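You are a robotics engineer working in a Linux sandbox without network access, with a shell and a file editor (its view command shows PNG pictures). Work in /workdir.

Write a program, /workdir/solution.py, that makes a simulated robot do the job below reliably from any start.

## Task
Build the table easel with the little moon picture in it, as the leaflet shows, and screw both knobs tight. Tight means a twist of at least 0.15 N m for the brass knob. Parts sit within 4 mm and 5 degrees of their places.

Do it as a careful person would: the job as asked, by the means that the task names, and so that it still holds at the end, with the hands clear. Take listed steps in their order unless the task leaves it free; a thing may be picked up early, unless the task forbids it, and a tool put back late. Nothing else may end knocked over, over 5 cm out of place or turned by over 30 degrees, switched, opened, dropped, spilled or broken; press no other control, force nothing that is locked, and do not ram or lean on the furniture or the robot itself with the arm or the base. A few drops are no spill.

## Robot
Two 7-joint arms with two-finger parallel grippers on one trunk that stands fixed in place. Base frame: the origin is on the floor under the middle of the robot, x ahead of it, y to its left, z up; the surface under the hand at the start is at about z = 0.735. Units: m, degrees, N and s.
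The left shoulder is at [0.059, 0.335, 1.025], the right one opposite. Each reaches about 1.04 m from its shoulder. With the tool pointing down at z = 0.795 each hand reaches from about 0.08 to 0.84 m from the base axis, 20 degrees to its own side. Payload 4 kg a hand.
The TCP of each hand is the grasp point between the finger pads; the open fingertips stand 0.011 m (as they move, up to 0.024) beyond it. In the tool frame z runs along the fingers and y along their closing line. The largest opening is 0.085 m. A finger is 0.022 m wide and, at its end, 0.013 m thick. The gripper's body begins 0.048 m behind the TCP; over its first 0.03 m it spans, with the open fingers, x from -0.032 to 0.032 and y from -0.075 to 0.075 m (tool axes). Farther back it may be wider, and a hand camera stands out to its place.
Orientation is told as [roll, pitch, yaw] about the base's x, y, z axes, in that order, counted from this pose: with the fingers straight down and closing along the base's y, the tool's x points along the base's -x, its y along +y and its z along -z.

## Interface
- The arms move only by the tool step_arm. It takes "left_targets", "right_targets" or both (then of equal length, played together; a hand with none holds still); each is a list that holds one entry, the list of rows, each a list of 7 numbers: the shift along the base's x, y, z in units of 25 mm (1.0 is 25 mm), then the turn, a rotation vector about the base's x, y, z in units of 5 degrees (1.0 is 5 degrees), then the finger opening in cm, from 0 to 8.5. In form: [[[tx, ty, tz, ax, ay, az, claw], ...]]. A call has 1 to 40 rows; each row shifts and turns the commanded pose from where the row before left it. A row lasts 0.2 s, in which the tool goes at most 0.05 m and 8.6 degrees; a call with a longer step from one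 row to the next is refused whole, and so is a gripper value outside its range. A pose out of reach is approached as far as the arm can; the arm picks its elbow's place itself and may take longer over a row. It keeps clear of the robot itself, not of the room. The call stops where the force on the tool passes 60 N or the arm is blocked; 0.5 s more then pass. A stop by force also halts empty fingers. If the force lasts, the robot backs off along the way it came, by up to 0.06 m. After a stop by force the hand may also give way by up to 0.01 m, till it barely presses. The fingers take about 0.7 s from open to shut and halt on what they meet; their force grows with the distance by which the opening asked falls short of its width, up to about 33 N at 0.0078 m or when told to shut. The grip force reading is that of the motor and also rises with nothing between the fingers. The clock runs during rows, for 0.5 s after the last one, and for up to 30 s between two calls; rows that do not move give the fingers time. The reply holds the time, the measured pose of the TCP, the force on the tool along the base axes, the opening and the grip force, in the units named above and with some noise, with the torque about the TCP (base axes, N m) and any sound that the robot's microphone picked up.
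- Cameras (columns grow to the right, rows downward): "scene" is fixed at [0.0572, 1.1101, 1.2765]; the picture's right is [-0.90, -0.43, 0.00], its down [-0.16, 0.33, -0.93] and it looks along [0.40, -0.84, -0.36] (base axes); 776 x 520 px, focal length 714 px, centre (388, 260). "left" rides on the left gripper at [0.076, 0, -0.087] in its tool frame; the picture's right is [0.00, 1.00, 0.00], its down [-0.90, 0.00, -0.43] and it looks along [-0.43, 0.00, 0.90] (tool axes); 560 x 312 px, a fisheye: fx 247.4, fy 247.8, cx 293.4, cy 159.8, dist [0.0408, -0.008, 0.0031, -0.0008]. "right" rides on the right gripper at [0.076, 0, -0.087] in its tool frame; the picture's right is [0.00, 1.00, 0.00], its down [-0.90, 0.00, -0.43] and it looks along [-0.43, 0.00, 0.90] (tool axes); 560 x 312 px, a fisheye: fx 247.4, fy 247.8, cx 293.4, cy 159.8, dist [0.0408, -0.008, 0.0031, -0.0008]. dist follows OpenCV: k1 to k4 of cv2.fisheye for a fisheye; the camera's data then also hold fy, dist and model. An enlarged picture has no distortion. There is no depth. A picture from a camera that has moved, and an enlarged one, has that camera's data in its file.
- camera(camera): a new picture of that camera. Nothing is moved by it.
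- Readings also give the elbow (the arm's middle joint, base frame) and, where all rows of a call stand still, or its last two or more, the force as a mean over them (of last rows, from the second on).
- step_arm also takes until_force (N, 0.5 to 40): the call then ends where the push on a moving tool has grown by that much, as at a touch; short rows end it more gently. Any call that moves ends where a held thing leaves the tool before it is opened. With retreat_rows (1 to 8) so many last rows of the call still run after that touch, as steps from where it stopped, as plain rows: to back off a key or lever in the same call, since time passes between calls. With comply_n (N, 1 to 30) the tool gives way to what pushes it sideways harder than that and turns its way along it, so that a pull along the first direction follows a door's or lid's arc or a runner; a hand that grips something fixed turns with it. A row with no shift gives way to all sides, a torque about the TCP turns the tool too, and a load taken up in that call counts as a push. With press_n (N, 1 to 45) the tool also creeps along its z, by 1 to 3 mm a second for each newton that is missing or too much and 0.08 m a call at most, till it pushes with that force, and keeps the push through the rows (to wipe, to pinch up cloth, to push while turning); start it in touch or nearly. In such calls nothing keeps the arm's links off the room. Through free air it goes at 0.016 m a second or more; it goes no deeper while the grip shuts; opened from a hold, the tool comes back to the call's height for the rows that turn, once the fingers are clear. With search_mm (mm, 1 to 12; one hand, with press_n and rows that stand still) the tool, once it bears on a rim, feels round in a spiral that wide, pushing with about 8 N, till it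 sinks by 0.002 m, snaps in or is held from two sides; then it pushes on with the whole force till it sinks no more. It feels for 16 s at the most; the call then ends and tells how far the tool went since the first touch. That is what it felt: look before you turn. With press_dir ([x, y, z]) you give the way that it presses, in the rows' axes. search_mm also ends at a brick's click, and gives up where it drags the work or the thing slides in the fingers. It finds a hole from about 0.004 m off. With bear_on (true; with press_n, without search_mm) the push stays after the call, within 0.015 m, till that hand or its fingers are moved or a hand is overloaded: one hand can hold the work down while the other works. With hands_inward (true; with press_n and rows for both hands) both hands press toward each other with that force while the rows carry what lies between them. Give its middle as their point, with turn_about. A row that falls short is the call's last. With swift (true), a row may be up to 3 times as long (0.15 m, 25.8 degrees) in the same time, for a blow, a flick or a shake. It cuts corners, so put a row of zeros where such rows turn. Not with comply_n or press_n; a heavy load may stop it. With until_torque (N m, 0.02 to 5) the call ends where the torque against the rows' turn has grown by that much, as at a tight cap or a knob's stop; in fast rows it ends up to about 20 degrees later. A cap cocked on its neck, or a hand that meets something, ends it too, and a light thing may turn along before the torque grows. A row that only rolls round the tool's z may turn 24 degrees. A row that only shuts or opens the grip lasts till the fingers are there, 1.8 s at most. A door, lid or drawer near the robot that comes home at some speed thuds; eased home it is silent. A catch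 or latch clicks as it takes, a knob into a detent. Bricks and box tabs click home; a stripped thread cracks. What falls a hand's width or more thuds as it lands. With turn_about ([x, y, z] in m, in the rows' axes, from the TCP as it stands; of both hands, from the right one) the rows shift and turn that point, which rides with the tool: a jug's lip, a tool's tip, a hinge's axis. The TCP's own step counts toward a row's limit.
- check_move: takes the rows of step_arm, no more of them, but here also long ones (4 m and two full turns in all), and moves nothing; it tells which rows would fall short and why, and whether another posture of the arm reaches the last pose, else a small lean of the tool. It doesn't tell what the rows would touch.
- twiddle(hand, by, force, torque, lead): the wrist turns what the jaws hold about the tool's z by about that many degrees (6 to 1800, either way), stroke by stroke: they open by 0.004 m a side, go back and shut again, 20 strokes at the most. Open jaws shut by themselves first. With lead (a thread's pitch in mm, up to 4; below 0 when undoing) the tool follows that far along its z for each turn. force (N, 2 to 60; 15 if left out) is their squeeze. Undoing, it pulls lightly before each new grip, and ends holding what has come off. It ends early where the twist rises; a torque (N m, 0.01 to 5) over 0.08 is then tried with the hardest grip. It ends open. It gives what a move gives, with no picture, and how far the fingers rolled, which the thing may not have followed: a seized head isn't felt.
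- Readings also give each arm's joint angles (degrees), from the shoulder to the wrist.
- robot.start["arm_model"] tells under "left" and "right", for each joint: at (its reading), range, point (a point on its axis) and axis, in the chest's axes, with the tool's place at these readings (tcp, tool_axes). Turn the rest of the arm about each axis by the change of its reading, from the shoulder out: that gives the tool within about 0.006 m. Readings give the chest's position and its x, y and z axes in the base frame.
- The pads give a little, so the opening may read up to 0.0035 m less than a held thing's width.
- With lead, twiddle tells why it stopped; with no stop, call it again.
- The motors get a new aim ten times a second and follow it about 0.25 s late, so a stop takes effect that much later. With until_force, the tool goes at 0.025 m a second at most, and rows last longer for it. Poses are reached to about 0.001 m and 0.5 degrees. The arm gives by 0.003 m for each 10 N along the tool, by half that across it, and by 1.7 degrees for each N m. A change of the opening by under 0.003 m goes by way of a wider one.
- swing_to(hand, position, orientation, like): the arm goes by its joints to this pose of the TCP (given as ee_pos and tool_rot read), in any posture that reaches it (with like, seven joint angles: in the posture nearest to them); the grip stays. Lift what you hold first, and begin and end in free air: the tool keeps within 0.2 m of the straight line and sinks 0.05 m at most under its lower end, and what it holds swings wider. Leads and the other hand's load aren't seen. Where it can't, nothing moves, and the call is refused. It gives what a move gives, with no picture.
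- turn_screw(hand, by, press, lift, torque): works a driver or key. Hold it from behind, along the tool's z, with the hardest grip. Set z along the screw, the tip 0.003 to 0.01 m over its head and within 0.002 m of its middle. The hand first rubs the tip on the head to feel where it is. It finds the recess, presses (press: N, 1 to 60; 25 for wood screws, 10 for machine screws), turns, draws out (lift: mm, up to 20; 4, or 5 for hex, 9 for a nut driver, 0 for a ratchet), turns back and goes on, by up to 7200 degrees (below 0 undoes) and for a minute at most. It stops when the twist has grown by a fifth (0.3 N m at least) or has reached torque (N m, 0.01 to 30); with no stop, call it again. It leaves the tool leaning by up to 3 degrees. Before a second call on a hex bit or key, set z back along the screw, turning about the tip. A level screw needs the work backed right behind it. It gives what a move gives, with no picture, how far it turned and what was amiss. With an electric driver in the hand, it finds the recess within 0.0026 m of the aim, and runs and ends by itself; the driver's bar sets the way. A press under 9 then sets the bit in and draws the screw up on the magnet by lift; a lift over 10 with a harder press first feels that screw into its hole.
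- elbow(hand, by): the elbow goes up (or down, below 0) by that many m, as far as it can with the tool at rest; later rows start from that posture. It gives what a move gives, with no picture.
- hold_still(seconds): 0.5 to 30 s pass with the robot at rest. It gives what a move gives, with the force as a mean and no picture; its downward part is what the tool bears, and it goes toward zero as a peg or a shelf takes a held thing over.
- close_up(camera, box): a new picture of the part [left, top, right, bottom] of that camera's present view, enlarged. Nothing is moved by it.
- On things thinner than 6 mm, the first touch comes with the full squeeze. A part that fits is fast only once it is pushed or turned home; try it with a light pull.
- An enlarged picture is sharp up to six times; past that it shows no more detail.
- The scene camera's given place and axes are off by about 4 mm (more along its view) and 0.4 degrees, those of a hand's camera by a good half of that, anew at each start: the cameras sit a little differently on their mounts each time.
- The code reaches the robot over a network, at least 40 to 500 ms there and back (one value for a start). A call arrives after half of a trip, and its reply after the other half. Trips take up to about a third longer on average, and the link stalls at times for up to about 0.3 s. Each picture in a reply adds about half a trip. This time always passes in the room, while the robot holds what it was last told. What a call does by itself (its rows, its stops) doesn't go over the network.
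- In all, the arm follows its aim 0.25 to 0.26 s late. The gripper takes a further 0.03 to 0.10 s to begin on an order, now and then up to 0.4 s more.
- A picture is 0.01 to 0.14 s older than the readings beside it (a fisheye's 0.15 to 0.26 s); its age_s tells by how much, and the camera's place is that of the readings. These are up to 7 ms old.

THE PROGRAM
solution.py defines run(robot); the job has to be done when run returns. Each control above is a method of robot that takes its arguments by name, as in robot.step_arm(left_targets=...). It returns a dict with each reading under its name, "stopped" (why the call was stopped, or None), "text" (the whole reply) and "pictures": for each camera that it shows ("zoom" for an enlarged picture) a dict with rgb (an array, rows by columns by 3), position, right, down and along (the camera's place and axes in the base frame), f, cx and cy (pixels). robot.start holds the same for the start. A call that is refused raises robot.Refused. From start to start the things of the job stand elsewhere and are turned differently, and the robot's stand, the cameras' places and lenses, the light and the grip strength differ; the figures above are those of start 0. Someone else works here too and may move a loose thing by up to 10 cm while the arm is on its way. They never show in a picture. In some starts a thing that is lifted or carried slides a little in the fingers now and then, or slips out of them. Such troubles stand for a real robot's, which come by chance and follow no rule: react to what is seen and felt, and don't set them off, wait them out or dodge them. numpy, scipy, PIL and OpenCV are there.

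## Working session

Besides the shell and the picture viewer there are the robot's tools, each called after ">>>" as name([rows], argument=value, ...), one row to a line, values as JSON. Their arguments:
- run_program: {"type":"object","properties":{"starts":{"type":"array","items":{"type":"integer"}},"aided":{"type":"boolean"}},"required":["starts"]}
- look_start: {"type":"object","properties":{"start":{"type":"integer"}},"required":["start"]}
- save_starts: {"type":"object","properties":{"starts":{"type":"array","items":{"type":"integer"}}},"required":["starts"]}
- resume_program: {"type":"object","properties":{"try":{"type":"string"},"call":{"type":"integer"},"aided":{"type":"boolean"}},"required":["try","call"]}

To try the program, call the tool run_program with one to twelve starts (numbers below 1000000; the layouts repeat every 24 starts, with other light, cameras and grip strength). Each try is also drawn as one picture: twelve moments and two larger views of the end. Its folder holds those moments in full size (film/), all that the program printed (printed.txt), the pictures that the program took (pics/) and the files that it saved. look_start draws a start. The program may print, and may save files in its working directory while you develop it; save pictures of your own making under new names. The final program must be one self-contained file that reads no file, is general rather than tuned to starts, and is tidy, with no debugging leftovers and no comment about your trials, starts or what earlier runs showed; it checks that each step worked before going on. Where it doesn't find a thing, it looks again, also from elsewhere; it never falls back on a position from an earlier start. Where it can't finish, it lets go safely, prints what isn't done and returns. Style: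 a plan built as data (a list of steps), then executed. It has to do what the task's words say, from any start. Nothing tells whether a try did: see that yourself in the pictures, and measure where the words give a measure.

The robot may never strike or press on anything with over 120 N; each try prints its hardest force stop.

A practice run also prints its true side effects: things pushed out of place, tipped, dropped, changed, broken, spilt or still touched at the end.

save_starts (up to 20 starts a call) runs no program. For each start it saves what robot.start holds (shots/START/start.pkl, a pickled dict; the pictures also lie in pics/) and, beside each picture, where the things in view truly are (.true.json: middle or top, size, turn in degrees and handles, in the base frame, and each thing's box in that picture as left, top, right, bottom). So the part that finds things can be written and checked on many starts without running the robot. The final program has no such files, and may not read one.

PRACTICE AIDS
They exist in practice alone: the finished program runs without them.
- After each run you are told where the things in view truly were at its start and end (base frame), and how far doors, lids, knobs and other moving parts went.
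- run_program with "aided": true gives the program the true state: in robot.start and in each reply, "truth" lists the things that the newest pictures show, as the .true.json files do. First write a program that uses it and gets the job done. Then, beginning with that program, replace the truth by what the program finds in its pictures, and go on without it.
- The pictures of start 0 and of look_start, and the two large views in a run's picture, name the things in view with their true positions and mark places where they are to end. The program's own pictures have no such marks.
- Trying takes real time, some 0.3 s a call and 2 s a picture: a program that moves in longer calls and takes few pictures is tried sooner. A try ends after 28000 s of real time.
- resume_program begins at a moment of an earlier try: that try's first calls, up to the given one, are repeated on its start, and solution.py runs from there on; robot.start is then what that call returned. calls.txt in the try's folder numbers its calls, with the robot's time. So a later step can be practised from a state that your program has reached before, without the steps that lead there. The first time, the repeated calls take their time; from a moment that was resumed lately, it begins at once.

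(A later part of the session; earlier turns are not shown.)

```bash
cd /workdir; cat src/70_mounting.py src/80_plan.py
```

```text
# ---------------------------------------------------------------- mounting

Fitting = namedtuple('Fitting', 'shape places settling turns way entry rise')
SAG = shift(z=-SOCKET_DEPTH / 2) @ spin(X, -0.65) @ shift(z=SOCKET_DEPTH / 2)
SHOULDER = MAST_LENGTH - SOCKET_DEPTH
THREAD = 0.005
LAST_SLIDE = 0.045  # The hand's camera would meet the masts, so the ledge slides the last of its way by itself.
PROBES = ((0, 1.6), (0, -1.6), (1.6, 0.6), (-1.6, 0.6), (0, 3.2), (0, -3.2))
FITTINGS = {fitting.shape: fitting for fitting in (
    Fitting(MAST, [shift(x, 0, -SOCKET_DEPTH) for x in MAST_X], SAG, (0, 90, 180, 270),
            [(0, 0, 0.075), (0, 0, 0.048)], SOCKET_DEPTH, 0.04),
    Fitting(LEDGE, [shift(0, 0.0008, LAST_SLIDE)], shift(z=-LAST_SLIDE), [0],
            [(0, 0, 0.175 - LAST_SLIDE), (0, 0, 0.157 - LAST_SLIDE)], SHOULDER - LAST_SLIDE, 0.04),
    Fitting(PICTURE, [SAG @ shift(0, -0.015, PLATE)], shift(y=0.0005), [0],
            [(0, -0.03, 0.04), (0, -0.005, 0.02)], 0.006, 0.045),
    Fitting(BAR, [SAG @ shift(z=SHOULDER - 0.006)], shift(y=0.0008), [0],
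            [(0, 0, 0.06), (0, 0, 0.038)], STUD_LENGTH, 0.04),
    Fitting(KNOB, [SAG @ shift(x, 0, SHOULDER + PLATE) for x in MAST_X], shift(z=THREAD), ALL_ROUND,
            [(0, 0, 0.045), (0, 0, 0.022)], STUD_LENGTH - PLATE, 0.04),
)}


def targets(fitting, base_pose, place):
    return [base_pose @ SEAT @ place @ spin(Z, turn) for turn in fitting.turns]


def workable(work, spare):
    """Whether, with the base where it is, each part can be brought to its place with so much reach to spare."""
    base_pose = work.one(BASE).pose
    built = BASE.boxes.at(base_pose)

    def can_put(arm, fitting, place):
        standing = work.room + built + (work.one(PICTURE).boxes() if fitting.shape in (MAST, LEDGE) else Boxes())
        puts = ((grip, placing(target, grip, fitting.way)) for grip in MOUNTING_GRIPS[fitting.shape]
                for target in targets(fitting, base_pose, place))
        return any(min(map(arm.slack, poses)) > spare and room_to_open(arm, grip, poses, standing)
                   for grip, poses in puts)

    for fitting in FITTINGS.values():
        spots = [part.middle for part in work.all(fitting.shape)]
        arms = [arm for arm in work.arms if all(arm.slack(frame(spot) @ DOWN) > 0.02 for spot in spots)]
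        arms = arms or [work.arm_at(np.mean(spots, axis=0)[1])]
        for place in far_first(fitting.places, base_pose, arms[0]):
            if not any(can_put(arm, fitting, place) for arm in arms):
                return False
            built += fitting.shape.boxes.at(base_pose @ SEAT @ fitting.settling @ place)
    return True


def far_first(places, base_pose, arm):
    return sorted(places, key=lambda place: -distance(base_pose @ place, frame(arm.shoulder)))


def choose_mounting(work, part):
    """A move that takes a loose part to a free place on the easel, or None."""
    base, fitting = work.one(BASE), FITTINGS[part.shape]
    ways_to_hold = holds(work, part, MOUNTING_GRIPS[part.shape], fitting.rise)
    return first(choose_move(work, part, ways_to_hold, targets(fitting, base.pose, place), fitting.way, place)
                 for place in far_first(free_places(work, part.shape), base.pose, work.arm_at(part.middle[1])))


def choose_staging(work, part):
    """A move that rights a part, or sets it, or the holder with it, where it can be mounted from; or None."""
    def suits():
        handy = work.arm_at(part.middle[1]).slack(frame(part.middle + 0.08 * Z) @ DOWN) > 0.015
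        return handy and choose_mounting(work, part)

    if part.shape.laid(part.pose)[0]:
        return choose_righting(work, part)
    return choose_shift(work, part.carrier or part, suits)


def see_easel(work, views, spread):
    return work.refit(work.one(BASE), views, spread, windows=COARSE if spread is ON_TABLE else MEDIUM)


def sits(work, part, in_base, views):
    """Whether the views show a part at this pose on the easel."""
    base = work.one(BASE)
    work.refit(base, views, (4, 4, 0.05, 0.02, 0.02, 3), windows=COARSE[1:])
    target, tilt = base.pose @ in_base, 0.02 if part.shape is KNOB else 2
    play = 5 if part.shape is PICTURE else 0
    guesses = [target @ shift(x * MM) for x in sorted({0, play, -play}, key=abs)] + [part.pose]
    middle = target @ frame(part.shape.middle)
    pose = best_fit(part.shape, guesses, views, work.screens(part), 1.0, spread=(2 + play, 2, 3, tilt, tilt, tilt),
                    pivot=middle, windows=MEDIUM)
    return (pose is not None and part.shape.near(pose, target, 3.5 * MM, 4)
            and not (play and abs(apply(inverse(middle) @ pose, part.shape.middle)[0]) > 2.5 * MM))


class Insertion:
    """A held part on its way into its place, with the other hand's camera watching."""

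    def __init__(self, work, move):
        self.work, self.fitting, self.move = work, FITTINGS[move.part.shape], move
        self.arm, self.part, self.watcher, self.base = move.arm, move.part, work.other(move.arm), work.one(BASE)
        self.in_base = inverse(self.base.pose) @ move.target
        self.settled = SEAT @ self.fitting.settling @ inverse(SEAT) @ self.in_base

    def tool_at(self, *offset):
        """The tool's pose that holds the part at an offset from its place."""
        return self.base.pose @ self.in_base @ shift(*offset) @ inverse(self.part.local)

    @property
    def height(self):
        """How high the part is over its place."""
        return (inverse(self.base.pose @ self.in_base) @ self.part.pose)[2, 3]

    def tool_over(self, height):
        """The tool's pose after a straight move along the way in, till the part is so high over its place."""
        up = self.move.target[:3, 2]
        return shift(*up * (height - self.height + (self.arm.pose - self.arm.aim)[:3, 3] @ up)) @ self.arm.aim

    def watch(self, merit=None):
        """A picture of the part and the easel; with a merit, from a new place that is good by it."""
        subjects = [self.part, self.base]
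        if merit:
            put = self.base.pose @ self.in_base @ self.move.grip.pose
            swept = Boxes.join(hand_boxes(OPEN).at(pose) for pose in (put, put @ STAND_OFF))
            self.work.aim(self.watcher, subjects, 0.33, (35, 50, 65), merit, keep_off=swept, aside=0.12)
        return self.work.picture(self.watcher, subjects)

    def watch_across(self, view):
        return self.watch(lambda sight: -1.5 * abs(sight @ view.pose[:3, 2]))

    def line_up(self):
        """Bring the part just over its place, measuring the easel and how the part sits in the fingers."""
        work, arm, part = self.work, self.arm, self.part
        watched = self.watch(lambda sight: 0.5 * abs(sight @ arm.pose[:3, 1]))
        self.measure([work.picture(arm, [part]), watched], ON_TABLE)
        work.settle(arm, self.tool_at(*self.fitting.way[0]))
        work.settle(arm, self.tool_at(*self.fitting.way[1]))
        views = [work.picture(arm, [part]), self.watch()]
        views.append(self.watch_across(views[-1]))
        self.measure(views, NUDGED)
        check_way_round(work, part, views)
        work.settle(arm, self.tool_at(0, 0, self.fitting.way[1][2]))

    def measure(self, views, spread):
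        """Fit the easel and the held part; where one is not plain to see, look from elsewhere."""
        for again in (True, True, False):
            self.base.lost = not see_easel(self.work, views, spread)
            if not self.base.lost and self.measure_grip(views):
                return
            if again:
                views = [views[0], *views[2:], self.watch_across(views[-1])]
        self.part.lost = not self.base.lost
        raise Trouble(f'the {(self.base if self.base.lost else self.part).shape.name} is not plain to see')

    def measure_grip(self, views):
        """Fit the held part; it is to be gripped anew if it has slid so far that it cannot go in like that."""
        work, arm, part, grip = self.work, self.arm, self.part, self.move.grip
        before, seen = part.local, find_in_hand(work, arm, views)
        if not part.shape.near(part.local, inverse(grip.pose), 3.5 * MM, 7):
            poses = placing(self.base.pose @ self.in_base, grip._replace(pose=inverse(part.local)), self.fitting.way)
            if part.shape is KNOB or not room_to_open(arm, grip, poses, work.obstacles(arm)):
                raise Trouble(f'the {part.shape.name} has slid in the fingers')
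        if part.shape is PICTURE:
            part.local = part.local @ shift(overhang(part.pose, views[0]))
            seen = work.refit(part, views, IN_HAND, arm.pose, windows=FINE[1:])
        if part.shape is KNOB:
            part.local = before
            work.refit(part, views, SQUARE_IN_HAND, arm.pose, windows=FINE)
        return seen or part.shape is KNOB

    def press(self, path, force, **options):
        self.work.drive(self.arm, path, press_n=force, press_dir=(-self.move.target[:3, 2]).tolist(), **options)

    def rock(self, sunk):
        """Move the part round in small rings under a light push, for as long as that makes it sink."""
        for radius in (1.2, 1.8, 1.2, 1.8):
            height, axes = self.height, frame(axes=self.move.target[:3, :3])
            ring = [apply(axes @ spin(Z, angle), radius * MM * X) for angle in range(0, 361, 45)]
            self.press([shift(*offset) @ self.arm.aim for offset in ring] + [self.arm.aim], 3)
            if not sunk < self.height < height - MM:
                break

    def ease_in(self):
        """Feel round for the way in where the part has caught on a rim; True if it then sank.

        Only a mast is held firmly enough for the robot's own search; the others are set down anew a little aside.
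        """
        work, arm, caught, sunk = self.work, self.arm, self.arm.aim, max(self.height - 0.012, 0.003)
        if self.part.shape is MAST:
            self.press([arm.aim], 10, rest=2, search_mm=3)
            if self.height < sunk:
                work.drive(arm, glide(arm.aim, frame(arm.aim[:3, 3], caught[:3, :3]), angle=1.5))
            return self.height < sunk
        self.rock(sunk)
        for x, y in PROBES:
            if self.height > sunk:
                up, aside = (self.move.target[:3, :3] @ offset * MM for offset in ((0, 0, 2.5), (x, y, 2.5)))
                work.drive(arm, glide(arm.aim, shift(*up) @ caught) + [shift(*aside) @ caught], rest=2)
                work.feel(arm, self.tool_over(max(self.height - 0.008, 0.002)), 2.5, 0.0006)
                self.rock(sunk)
        return self.height < sunk

    def push_home(self):
        """Slide the part down to its place; True once it is there."""
        entry = self.fitting.entry
        stages = [(entry + 0.003, 4, 0.005), (max(entry - 0.006, 0.002), 2.5, 0.0006)] + [(0.002, 6, 0.004)] * 2
        for height, force, pace in stages:
            if self.height > height + 2 * MM and self.work.feel(self.arm, self.tool_over(height), force, pace) > MM:
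                if not self.ease_in():
                    return False
        if self.height < 5 * MM and self.part.shape is not LEDGE:
            self.press([self.arm.aim], 10, rest=7)
        return abs(self.height) < 5 * MM

    def start_thread(self):
        """Set the knob on its stud and give it a first turn; True if it went on."""
        work, arm, entry = self.work, self.arm, self.fitting.entry
        work.park(self.watcher)
        roll(work, arm, -STROKE - arm.wrist, until_torque=0.3)
        above = apply(self.base.pose @ self.in_base, (entry + 0.003) * Z)
        work.settle(arm, shift(*above - self.part.pose[:3, 3]) @ arm.pose)
        if work.feel(arm, self.tool_over(0), 3, pace=0.0007) > entry - 0.002:
            work.drive(arm, [arm.aim], rest=2, press_n=8, search_mm=3)
        if self.height > entry - MM:
            return False
        work.drive(arm, [arm.aim @ shift(z=0.8 * MM)])
        roll(work, arm, STROKE - arm.wrist, until_torque=0.1)
        return True

    def carry_out(self):
        work, arm, part = self.work, self.arm, self.part
        work.go(arm, self.tool_at(*self.fitting.way[0]))
        for _ in range(3):
            self.line_up()
            if self.start_thread() if part.shape is KNOB else self.push_home():
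                break
            work.settle(arm, self.tool_over(self.fitting.way[1][2]))
            work.settle(arm, self.tool_at(*self.fitting.way[0]))
        else:
            raise Trouble(f'the {part.shape.name} does not go in')
        release(work, arm, self.move.grip, self.base)
        if not confirm(work, arm, part, self.settled, [self.watch()] if part.shape is not KNOB else []):
            part.put(part.pose, None)
            part.lost = True
            raise Trouble(f'the {part.shape.name} does not sit in its place')
        part.place = self.move.place


def confirm(work, arm, part, in_base, views):
    """Whether a part that the hand has just let go of sits on the easel, seen from several places if need be."""
    base = work.one(BASE)
    for leans in (None, (45, 60), (25,)):
        if leans:
            work.aim(arm, [part, base], 0.3, leans, lambda sight: -abs(sight @ views[-1].pose[:3, 2]))
        views = views + [work.picture(arm, [part, base])]
        if sits(work, part, in_base, views):
            part.local = in_base
            return True
    return False


# ---------------------------------------------------------------- the picture on the finished easel

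OFF_CENTRE = 2.5 * MM
ALONG_LEDGE = (4, 0.5, 0.5, 0.3, 0.3, 0.3)
EDGE_GRIPS = [grip for side in BOTH_WAYS
              for grip in pinches(spin(Z, side) @ shift(0.06, 0, 0.055) @ spin(Y, 90), 0.015, MIDDLE, BOTH_WAYS,
                                  (45, -45, 60, -60, 25, -25), beyond=0)]


def picture_offset(work, arm):
    """How far along the ledge the picture stands from its middle."""
    def face_on_and_new(sight):
        return abs(sight @ base.pose[:3, 1]) - sum(max(0.0, sight @ view.pose[:3, 2]) ** 4 for view in views)

    base, picture, views = work.one(BASE), work.one(PICTURE), []
    slides = [shift(x * MM) for x in (0, 4, -4, 8, -8)]
    for _ in range(4):
        work.aim(arm, [picture, base], 0.3, (35, 50, 65), face_on_and_new)
        views.append(work.picture(arm, [picture, base]))
        if len(views) > 1 and all(see_easel(work, views, spread)
                                  and work.refit(picture, views, ALONG_LEDGE, picture.pose, slides, FINE)
                                  for spread in (ON_TABLE, NUDGED)):
            return picture.local[0, 3]
    raise Trouble('the picture is not plain to see')


def slide_picture(work, way):
    """Pinch one side of the picture and slide it so far along the ledge."""
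    picture = work.one(PICTURE)
    hold = first(hold for hold in holds(work, picture, EDGE_GRIPS, 0.0)
                 if work.way(hold.arm, picture.pose @ hold.grip.pose @ STAND_OFF))
    if not hold:
        raise Trouble('the sides of the picture are out of reach')
    arm, pinch = hold.arm, picture.pose @ hold.grip.pose
    opening = room_to_open(arm, hold.grip, [pinch], work.obstacles(arm, picture))
    work.go(arm, pinch @ STAND_OFF)
    work.set_claw(arm, opening)
    work.settle(arm, pinch @ shift(z=-0.03))
    if work.feel(arm, pinch, 3) < 3 * MM:
        work.set_claw(arm, GENTLE)
        work.feel(arm, shift(*picture.pose[:3, 0] * way) @ arm.aim, 4, pace=0.001)
    open_and_leave(work, arm, opening)


# ---------------------------------------------------------------- the knobs

STROKE = 145
STEADYING = 7
TIGHT, TIGHT_ENOUGH = 0.23, 0.185
TURNED_ALONG = [spin(Z, -angle) for angle in range(0, 48, 4)]


def roll(work, arm, angle, pace=10, **options):
    """Turn the hand about its own axis; returns why it was stopped, if it was."""
    angles = np.linspace(0, angle, 2 + int(abs(angle) / pace))[1:]
    return work.drive(arm, [arm.aim @ spin(Z, a) for a in angles], rest=0, **options)


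def regrip(work, arm, seated, wrist):
    """Let go of the knob, turn the last joint back to an angle and grip again, well above the bar."""
    work.drive(arm, [arm.pose], rest=0)
    work.set_claw(arm, 0.036)
    if arm.has_sunk(arm.joints):
        work.order(arm, 'elbow', arm.aim, hand=arm.name, by=0.4)
    work.settle(arm, arm.pose @ shift(z=(inverse(arm.pose) @ seated)[2, 3] - 0.004))
    if arm.wrist > wrist + 20:
        roll(work, arm, wrist - arm.wrist, until_torque=0.3)
    work.set_claw(arm, 0.0)
    if arm.width < 0.02:
        raise Trouble('the knob is not between the fingers')


def tighten(work, arm, seated, earlier):
    """Turn a knob on in small steps, reading the twist after each; returns the twist once it is tight, or else 0.

    The hand presses on the knob meanwhile, so that the easel does not turn along. Where the fingers slip
    round the knob short of TIGHT, the highest twists of this and the earlier grips count.
    """
    for _ in range(4):
        regrip(work, arm, seated, 0)
        work.drive(arm, [arm.aim], rest=5, press_n=STEADYING)
        twists = [0.0] * 4
        while (inverse(arm.pose) @ seated)[2, 3] > 0 and arm.wrist < 120 and sum(np.greater(twists, TIGHT_ENOUGH)) < 8:
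            roll(work, arm, 8 if np.mean(twists[-2:]) < 0.08 else 3, press_n=STEADYING)
            twists.append(-arm.torque @ arm.pose[:3, 2])
            if (twist := np.mean(twists[-3:])) > TIGHT:
                return twist
        earlier += twists
        if (twist := np.mean(sorted(earlier)[-5:])) > TIGHT_ENOUGH:
            return twist
        if len(twists) > 10 and np.mean(twists[-4:]) < 0.07:
            break
    return 0.0


def run_down(work, arm, seated):
    """Turn a knob down its thread, more slowly toward its end, and then tight; returns the twist that it got."""
    twists = []
    for stroke in range(1, 19):
        regrip(work, arm, seated, -STROKE)
        if roll(work, arm, STROKE - arm.wrist, 10 if stroke < 7 else 5, until_torque=0.08) or stroke % 9 == 0:
            if twist := tighten(work, arm, seated, twists):
                return twist
    raise Trouble('the knob does not come tight')


# ---------------------------------------------------------------- the steps

def attempt(action, *arguments):
    try:
        action(*arguments)
    except Exception as trouble:
        print(f'  {trouble}')


def next_move(work, subject, choose):
    """The move that `choose` finds, or one that clears the way for it; if need be, in less easy postures.

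    The last resort is to slide the half-built easel, away from the subject or into better reach.
    """
    def freed():
        with subject.supposed_at(subject.pose if subject.carrier else subject.shape.laid(subject.pose)[1]):
            fallen_flat = choose()
        return fallen_flat or choose()

    for bounds, elbows_low in ((EASY_JOINTS, False), (WIDE_JOINTS, False), (WIDE_JOINTS, True)):
        for arm in work.arms:
            arm.bounds = bounds
            if elbows_low:
                work.lower_elbow(arm)
        move = choose() or choose_clearing(work, subject, choose)
        if move:
            return move
    for arm in work.arms:
        work.park(arm)
        arm.bounds = WIDE_JOINTS
    move = subject.shape is not BASE and choose_slide(work, freed)
    if not move:
        for arm in work.arms:
            arm.missed.clear()
        raise Trouble(f'there is no way to move the {subject.shape.name}')
    return move


def place_base(work):
    """Turn and shift the base to where the arms can build on it."""
    review(work)
    base = work.one(BASE)
    yaw = heading(base.pose[:3, 0])
    turns = [wrap(90 - yaw), 0, wrap(-90 - yaw)]
    carry(work, next_move(work, base, lambda: choose_shift(work, base, lambda: workable(work, 0.015), turns)))


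def mount(work, shape):
    """Put one loose part of a kind in its place, or make a move that prepares for it."""
    def loose():
        return sorted((part for part in work.all(shape) if part.place is None), key=lambda part: part.middle[0])

    def choose():
        return first(way(work, part) for way in (choose_mounting, choose_staging) for part in loose())

    count = len(loose())
    review(work)
    if len(loose()) < count:
        return
    move = next_move(work, loose()[0], choose)
    if move.place is None:
        carry(work, move)
    else:
        pick_up(work, move)
        Insertion(work, move).carry_out()


def screw_tight(work):
    """Take hold of a knob that sits loosely on its stud, and screw it tight."""
    review(work)
    base = work.one(BASE)
    knob = next(part for part in work.all(KNOB) if part.place is not None and not part.finished)
    ways_to_hold = holds(work, knob, MOUNTING_GRIPS[KNOB], 0.0)
    if not ways_to_hold:
        raise Trouble('the knob is out of reach')
    arm, grip = ways_to_hold[0].arm, ways_to_hold[0].grip
    work.aim(arm, [knob, base], 0.3, (30, 45), like=knob.pose @ grip.pose)
    if not see_easel(work, [work.picture(arm, [base])], ON_TABLE):
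        base.lost = True
        raise Trouble('the easel is no longer where it was')
    work.go(arm, knob.pose @ grip.pose @ STAND_OFF)
    see_easel(work, [work.picture(arm, [base])], NUDGED)
    work.set_claw(arm, 0.045)
    in_base = SEAT @ knob.place
    try:
        work.settle(arm, knob.pose @ grip.pose @ shift(z=-0.03))
        if work.feel(arm, knob.pose @ grip.pose, 6) > 3 * MM:
            raise Trouble('the fingers do not get round the knob')
        twist = run_down(work, arm, base.pose @ in_base @ grip.pose)
    finally:
        open_and_leave(work, arm, 0.045)
    work.refit(base, [work.picture(arm, [base])], pivot=frame(knob.middle), nudges=TURNED_ALONG)
    if not confirm(work, arm, knob, in_base, []):
        raise Trouble('the knob does not sit down on the bar')
    print(f'  the knob is tight at {twist:.2f} N m')
    knob.finished = True


def centre_picture(work):
    """See whether the picture still stands in the middle of the ledge, and slide it there if it does not."""
    review(work)
    picture = work.one(PICTURE)
    watcher = work.arm_at(picture.middle[1])
    offset = picture_offset(work, watcher)
    work.park(watcher)
    picture.finished = abs(offset) < OFF_CENTRE
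    if not picture.finished:
        slide_picture(work, -offset)


def return_holder(work):
    review(work)
    holder = work.one(HOLDER)
    sites = [shift(-nearer) @ work.holder_home for nearer in (0, 0.012, 0.024)]
    carry(work, next_move(work, holder, lambda: first(choose_carry(work, holder, site) for site in sites)))


def lower_and_let_go(work, arm):
    """Lower the held part till it rests on something, and open the fingers."""
    work.feel(arm, shift(z=TABLE_Z - arm.pose[2, 3]) @ arm.pose, 3)
    release(work, arm, work.held(arm).origin[2])


def clear_hands(work):
    """Put down whatever is held and park both hands."""
    for arm in work.arms:
        for way_down in (put_back, lower_and_let_go):
            if work.held(arm):
                attempt(way_down, work, arm)
        if arm.park is not None:
            attempt(work.park, arm)


# ---------------------------------------------------------------- the plan

def in_place(shape, count):
    return lambda work: sum(part.place is not None for part in work.all(shape)) >= count


def finished(shape, count):
    return lambda work: sum(part.finished for part in work.all(shape)) >= count


def parts_are_found(work):
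    return len(work.parts) > len(KIT)


def base_is_set(work):
    return parts_are_found(work) and (work.mounted(work.one(BASE)) or workable(work, 0.008))


def holder_is_home(work):
    home = work.holder_home
    return home is None or all(holder.carrier is None and distance(holder.pose, home) < 0.035
                               and angle_between(holder.pose, home) < 18 for holder in work.all(HOLDER))


Step = namedtuple('Step', 'words action arguments done')
MOST_TRIES = 12
PLAN = [
    Step('find the table', find_table, (), lambda work: len(work.leaflet.poses) > 0),
    Step('find the parts', find_parts, (), parts_are_found),
    Step('set the base within reach', place_base, (), base_is_set),
    Step('put in the first mast', mount, (MAST,), in_place(MAST, 1)),
    Step('put in the second mast', mount, (MAST,), in_place(MAST, 2)),
    Step('slide the ledge down the masts', mount, (LEDGE,), in_place(LEDGE, 1)),
    Step('stand the picture on the ledge', mount, (PICTURE,), in_place(PICTURE, 1)),
    Step('put the top bar on the studs', mount, (BAR,), in_place(BAR, 1)),
    Step('put the first knob on its stud', mount, (KNOB,), in_place(KNOB, 1)),
    Step('screw the first knob tight', screw_tight, (), finished(KNOB, 1)),
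    Step('put the second knob on its stud', mount, (KNOB,), in_place(KNOB, 2)),
    Step('screw the second knob tight', screw_tight, (), finished(KNOB, 2)),
    Step('put the picture holder back', return_holder, (), holder_is_home),
    Step('see that the picture stands in the middle', centre_picture, (), finished(PICTURE, 1)),
]


def run(robot):
    """Work at the first step of the plan that is not done, till all are or one has been tried too often."""
    work, tries = Workplace(robot), Counter()
    while (step := first(step for step in PLAN if not step.done(work))) and tries[step.words] < MOST_TRIES:
        print(step.words)
        tries[step.words] += 1
        attempt(step.action, work, *step.arguments)
    clear_hands(work)
    if step:
        print('not done:', '; '.join(later.words for later in PLAN[PLAN.index(step):]
                                     if later is step or not later.done(work)))
```

```bash
cd /workdir/dev; time ./kall.sh kin.py $(seq 0 19) > /tmp/kin.txt; cat /tmp/kin.txt | cut -c1-250
```

```text
  the knob is tight at 0.25 N m
  the knob is tight at 0.25 N m
0 ok mas:L11/88 mas:L0/0*(-5,-43,45) mas:L25/75 led:L0/10 LOW-49 hol:L50/50*(-97,9,0) pic:L0/10 bar:R14/18 kno:L0/10 kno:L0/10 hol:L22/22*(73,-9,0) ctr ctr sw4 el16 t683 cpu18
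  the knob is tight at 0.25 N m
  the knob is tight at 0.25 N m
1 ok mas:L25/65 mas:L11/78 led:R0/10 hol:R29/29*(-40,-43,0) pic:L0/10 bar:R14/18 kno:L0/10 kno:L20/20*(6,-25,0) kno:R0/10 hol:R29/29*(40,43,0) ctr ctr sw5 el6 t646 cpu18
  the knob is tight at 0.25 N m
  the knob is tight at 0.25 N m
3 ok mas:R11/78 mas:L25/75 led:R0/10 pic:L0/10 bar:R0/10 kno:L0/10 kno:L0/10 ctr ctr sw3 el5 t557 cpu13
  the knob is tight at 0.25 N m
  the knob is tight at 0.25 N m
2 ok bas:L10/10*(-2,2,59) mas:L10/110 mas:L25/25*(-38,10,0) mas:L0/100 led:R0/10 LOW-50 hol:L50/50*(-186,47,0) pic:L0/10 bar:R0/10 kno:L0/10 kno:L0/10 LOW-51 hol:L50/50*(186,-47,0) ctr ctr sw5 el10 t673 cpu21
  the knob is tight at 0.25 N m
  the knob is tight at 0.25 N m
4 ok mas:R0/80 mas:L11/78 led:R0/10 hol:R50/50*(-51,32,0) pic:L0/10 bar:R0/10 kno:L0/10 kno:L0/10 hol:R50/50*(51,-32,0) ctr ctr sw2 el8 t590 cpu11
  the knob is tight at 0.25 N m
  the knob is tight at 0.25 N m
5 ok bas:L10/10*(23,0,175) mas:L11/78 mas:L0/0*(-34,-4,0) mas:L11/78 led:L0/10 hol:L30/30*(-91,47,15) pic:L0/10 bar:R0/10 kno:L0/10 kno:L0/10 hol:L30/30*(91,-47,15) ctr ctr sw1 el9 t695 cpu17
  the knob is tight at 0.25 N m
  the knob is tight at 0.25 N m
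6 ok bas:L22/22*(12,9,179) mas:L11/78 mas:L11/88 led:R14/14*(-6,-30,44) led:R0/10 hol:L50/50*(-122,11,0) pic:L0/10 bar:R0/10 kno:L0/10 kno:L35/35*(-88,3,0) kno:L0/10 hol:L29/29*(122,-11,0) ctr ctr sw3 el10 t720 cpu15
  the knob is tight at 0.25 N m
  the knob is tight at 0.25 N m
7 ok bas:L10/10*(31,-5,178) mas:L25/65 mas:L11/88 led:R0/0*(20,-19,0) led:R0/10 pic:L14/18 bar:R0/10 kno:L0/10 kno:L0/10 ctr ctr sw3 el3 t603 cpu12
  the knob is tight at 0.25 N m
  the knob is tight at 0.25 N m
8 ok bas:R10/10*(15,2,162) mas:L25/75 mas:L0/0*(12,-66,45) mas:L25/75 led:R0/10 pic:L0/10 bar:R0/10 kno:L0/10 kno:L0/10 ctr ctr sw5 el3 t595 cpu12
  the knob is tight at 0.25 N m
  the knob is tight at 0.25 N m
10 ok bas:L10/10*(4,1,169) mas:L11/88 mas:L0/0*(7,-34,0) mas:L11/88 led:R0/0*(-12,-31,0) led:R0/10 pic:L0/10 bar:R0/10 kno:L0/10 kno:L0/10 ctr ctr sw3 el4 t624 cpu15
  the knob is tight at 0.25 N m
  the knob is tight at 0.25 N m
9 ok bas:L10/10*(-20,12,19) mas:L0/90 mas:L0/0*(-24,10,0) mas:L0/100 led:R0/10 hol:L29/29*(-220,-1,14) pic:L0/10 bar:R0/10 kno:L0/10 kno:L0/10 hol:L29/29*(220,1,14) ctr ctr sw1 el10 t666 cpu20
  the knob is tight at 0.25 N m
  the knob is tight at 0.25 N m
11 ok mas:L25/65 mas:L25/65 led:R14/14*(-11,-30,0) led:R0/10 pic:L14/18 bar:R0/10 kno:L0/10 kno:L0/10 ctr ctr sw4 el6 t580 cpu12
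  the knob is tight at 0.25 N m
  the knob is tight at 0.25 N m
12 ok bas:L10/10*(-2,-12,176) mas:L25/65 mas:L0/0*(15,-53,45) mas:L25/75 led:R0/0*(-2,-28,0) led:R0/10 pic:L0/10 bar:R0/10 kno:L19/19*(12,-110,0) kno:R0/10 kno:L19/19*(-29,19,0) kno:L0/10 ctr ctr sw3 el5 t673 cpu15
  the knob is tight at 0.25 N m
  the knob is tight at 0.25 N m
14 ok mas:L0/90 mas:L0/90 led:R0/10 hol:L21/21*(-26,-63,15) pic:L0/10 bar:R0/10 kno:L0/10 kno:L20/20*(-16,36,0) kno:L0/10 hol:L21/21*(26,63,15) ctr ctr sw1 el11 t656 cpu14
  the knob is tight at 0.25 N m
  the knob is tight at 0.25 N m
13 ok bas:R10/10*(14,-1,177) mas:L11/88 mas:L11/88 led:R0/10 LOW-50 hol:L29/29*(-31,28,0) pic:L0/10 bar:R0/10 kno:L0/10 kno:L0/10 LOW-49 hol:L29/29*(31,-28,0) ctr ctr sw5 el9 t672 cpu30
  the knob is tight at 0.25 N m
  the knob is tight at 0.25 N m
15 ok bas:L10/10*(0,-8,180) mas:L25/65 mas:L0/100 led:R0/10 pic:L0/10 bar:R0/10 kno:L0/10 kno:L35/35*(-143,114,90) kno:L0/10 ctr ctr sw3 el6 t622 cpu13
/tmp/all.py:1023: UserWarning: Gimbal lock detected. Setting third angle to zero since it is not possible to uniquely determine all angles.
  reply = getattr(self.robot, control)(**arguments)
  the knob is tight at 0.25 N m
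  the knob is tight at 0.25 N m
16 ok bas:L10/10*(8,-14,96) mas:L25/65 mas:L0/100 led:R0/10 hol:R50/50*(-41,17,0) pic:L0/10 bar:R0/10 kno:L0/10 kno:L0/10 hol:L21/21*(41,-17,0) ctr ctr sw4 el6 t638 cpu13
  the knob is tight at 0.25 N m
  the knob is tight at 0.25 N m
17 ok mas:L11/78 mas:L10/90 led:R0/10 hol:R50/50*(-38,1,0) pic:L0/10 bar:R0/0*(4,5,45) bar:R0/10 kno:L0/10 kno:L0/10 hol:R50/50*(38,-1,0) ctr ctr sw12 el11 t681 cpu13
  the knob is tight at 0.25 N m
  the knob is tight at 0.25 N m
18 ok mas:L25/75 mas:L10/99 led:L0/10 pic:L15/18 bar:R15/18 kno:L0/10 kno:L0/10 ctr ctr sw0 el5 t565 cpu11
  the knob is tight at 0.25 N m
  the knob is tight at 0.25 N m
19 ok bas:R10/10*(16,8,169) mas:L11/78 mas:L11/88 led:R14/14*(6,-27,0) led:R0/10 pic:L14/18 bar:R0/10 kno:L0/10 kno:L0/10 ctr ctr sw3 el8 t622 cpu13
real	2m45.545s
user	5m18.259s
sys	0m4.397s
```

```bash
cd /workdir/dev; cp ../src/30_arms.py /tmp/30_new.py; cp src_v9/30_arms.py ../src/30_arms.py; ./kall.sh kin.py $(seq 0 19) > /tmp/kin9.txt; cp /tmp/30_new.py ../src/30_arms.py; for f in /tmp/kin9.txt /tmp/kin.txt; do grep " ok\| FAIL" $f | sort -n | awk '{n=0; for(i=1;i<=NF;i++) if($i ~ /\*/) n++; printf "%s:%s:%d ",$1,$2,n} END{print ""}'; done; grep -n "122" ../src/30_arms.py
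```

```text
0:ok:3 1:ok:3 2:ok:4 3:ok:0 4:ok:2 5:ok:4 6:ok:5 7:ok:2 8:ok:2 9:ok:4 10:ok:3 11:ok:1 12:ok:5 13:ok:3 14:ok:3 15:ok:2 16:ok:3 17:ok:3 18:ok:0 19:ok:2 
0:ok:3 1:ok:3 2:ok:4 3:ok:0 4:ok:2 5:ok:4 6:ok:5 7:ok:2 8:ok:2 9:ok:4 10:ok:3 11:ok:1 12:ok:5 13:ok:3 14:ok:3 15:ok:2 16:ok:3 17:ok:3 18:ok:0 19:ok:2 
18:                        (-53, -28, -15, 15, -121, -82), (30, 78, -48, 48, -169, -122))
```

```bash
cd /workdir/dev; cat kf.py | head -60; (TMO=400 ./kall.sh kf.py $(seq 0 71) > /tmp/kf10.txt 2>&1 &); sleep 560; grep -c . /tmp/kf10.txt
```

```text
from kcp import *
cases=pickle.load(open('/workdir/dev/falls.pkl','rb'))
def case(i):
    r,n,k,pose,what=cases[i]; w=from_cp(r,n); w.parts[k].put(KNOB.laid(pose)[1] if w.parts[k].shape is KNOB else pose,None); return w,w.parts[k],what
def test(i):
    w,p,what=case(i); t0=time.time(); res='FAIL'
    for _ in range(7):
        others=[q for q in w.all(p.shape) if q.place is None and q is not p]
        w.parts=[q for q in w.parts if q not in others]
        try: mount(w,p.shape)
        except Trouble as e: w.note.append('[%s]'%e); break
        if p.place is not None: res='ok'; break
    print(i,res,what,' '.join(w.note)[:130],'cpu%d'%(time.time()-t0),flush=True)
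if __name__=='__main__':
    for s in sys.argv[1:]: test(int(s))
72
```

```bash
cd /workdir/dev; grep -c " ok " /tmp/kf10.txt; grep -v " ok " /tmp/kf10.txt; ls /tmp/kf*.txt
```

```text
72
/tmp/kf.txt
/tmp/kf10.txt
```

```bash
cd /workdir; ./build.sh; cp solution.py dev/final_v10.py; rm -rf dev/src_v10; cp -r src dev/src_v10; diff dev/final_v9.py solution.py; awk 'length>120' solution.py | wc -l
```

```text
683c683
<                         (-53, -28, -15, 15, -121, -82), (30, 78, -48, 48, -169, -139))
---
>                         (-53, -28, -15, 15, -121, -82), (30, 78, -48, 48, -169, -122))
1833c1833
<     taken = work.room.at(shift(z=-0.005)) + ruled_out
---
>     room = work.room.at(shift(z=-0.005))
1839c1839,1840
<         return (apply(pose, shape.edges[:, 0])[:, 2].min() > lowest and has_room(shape, pose, taken)
---
>         free = has_room(shape, pose, ruled_out + work.leaflet) and not room.contain(apply(pose, shape.core)).any()
>         return (free and apply(pose, shape.edges[:, 0])[:, 2].min() > lowest
0
```

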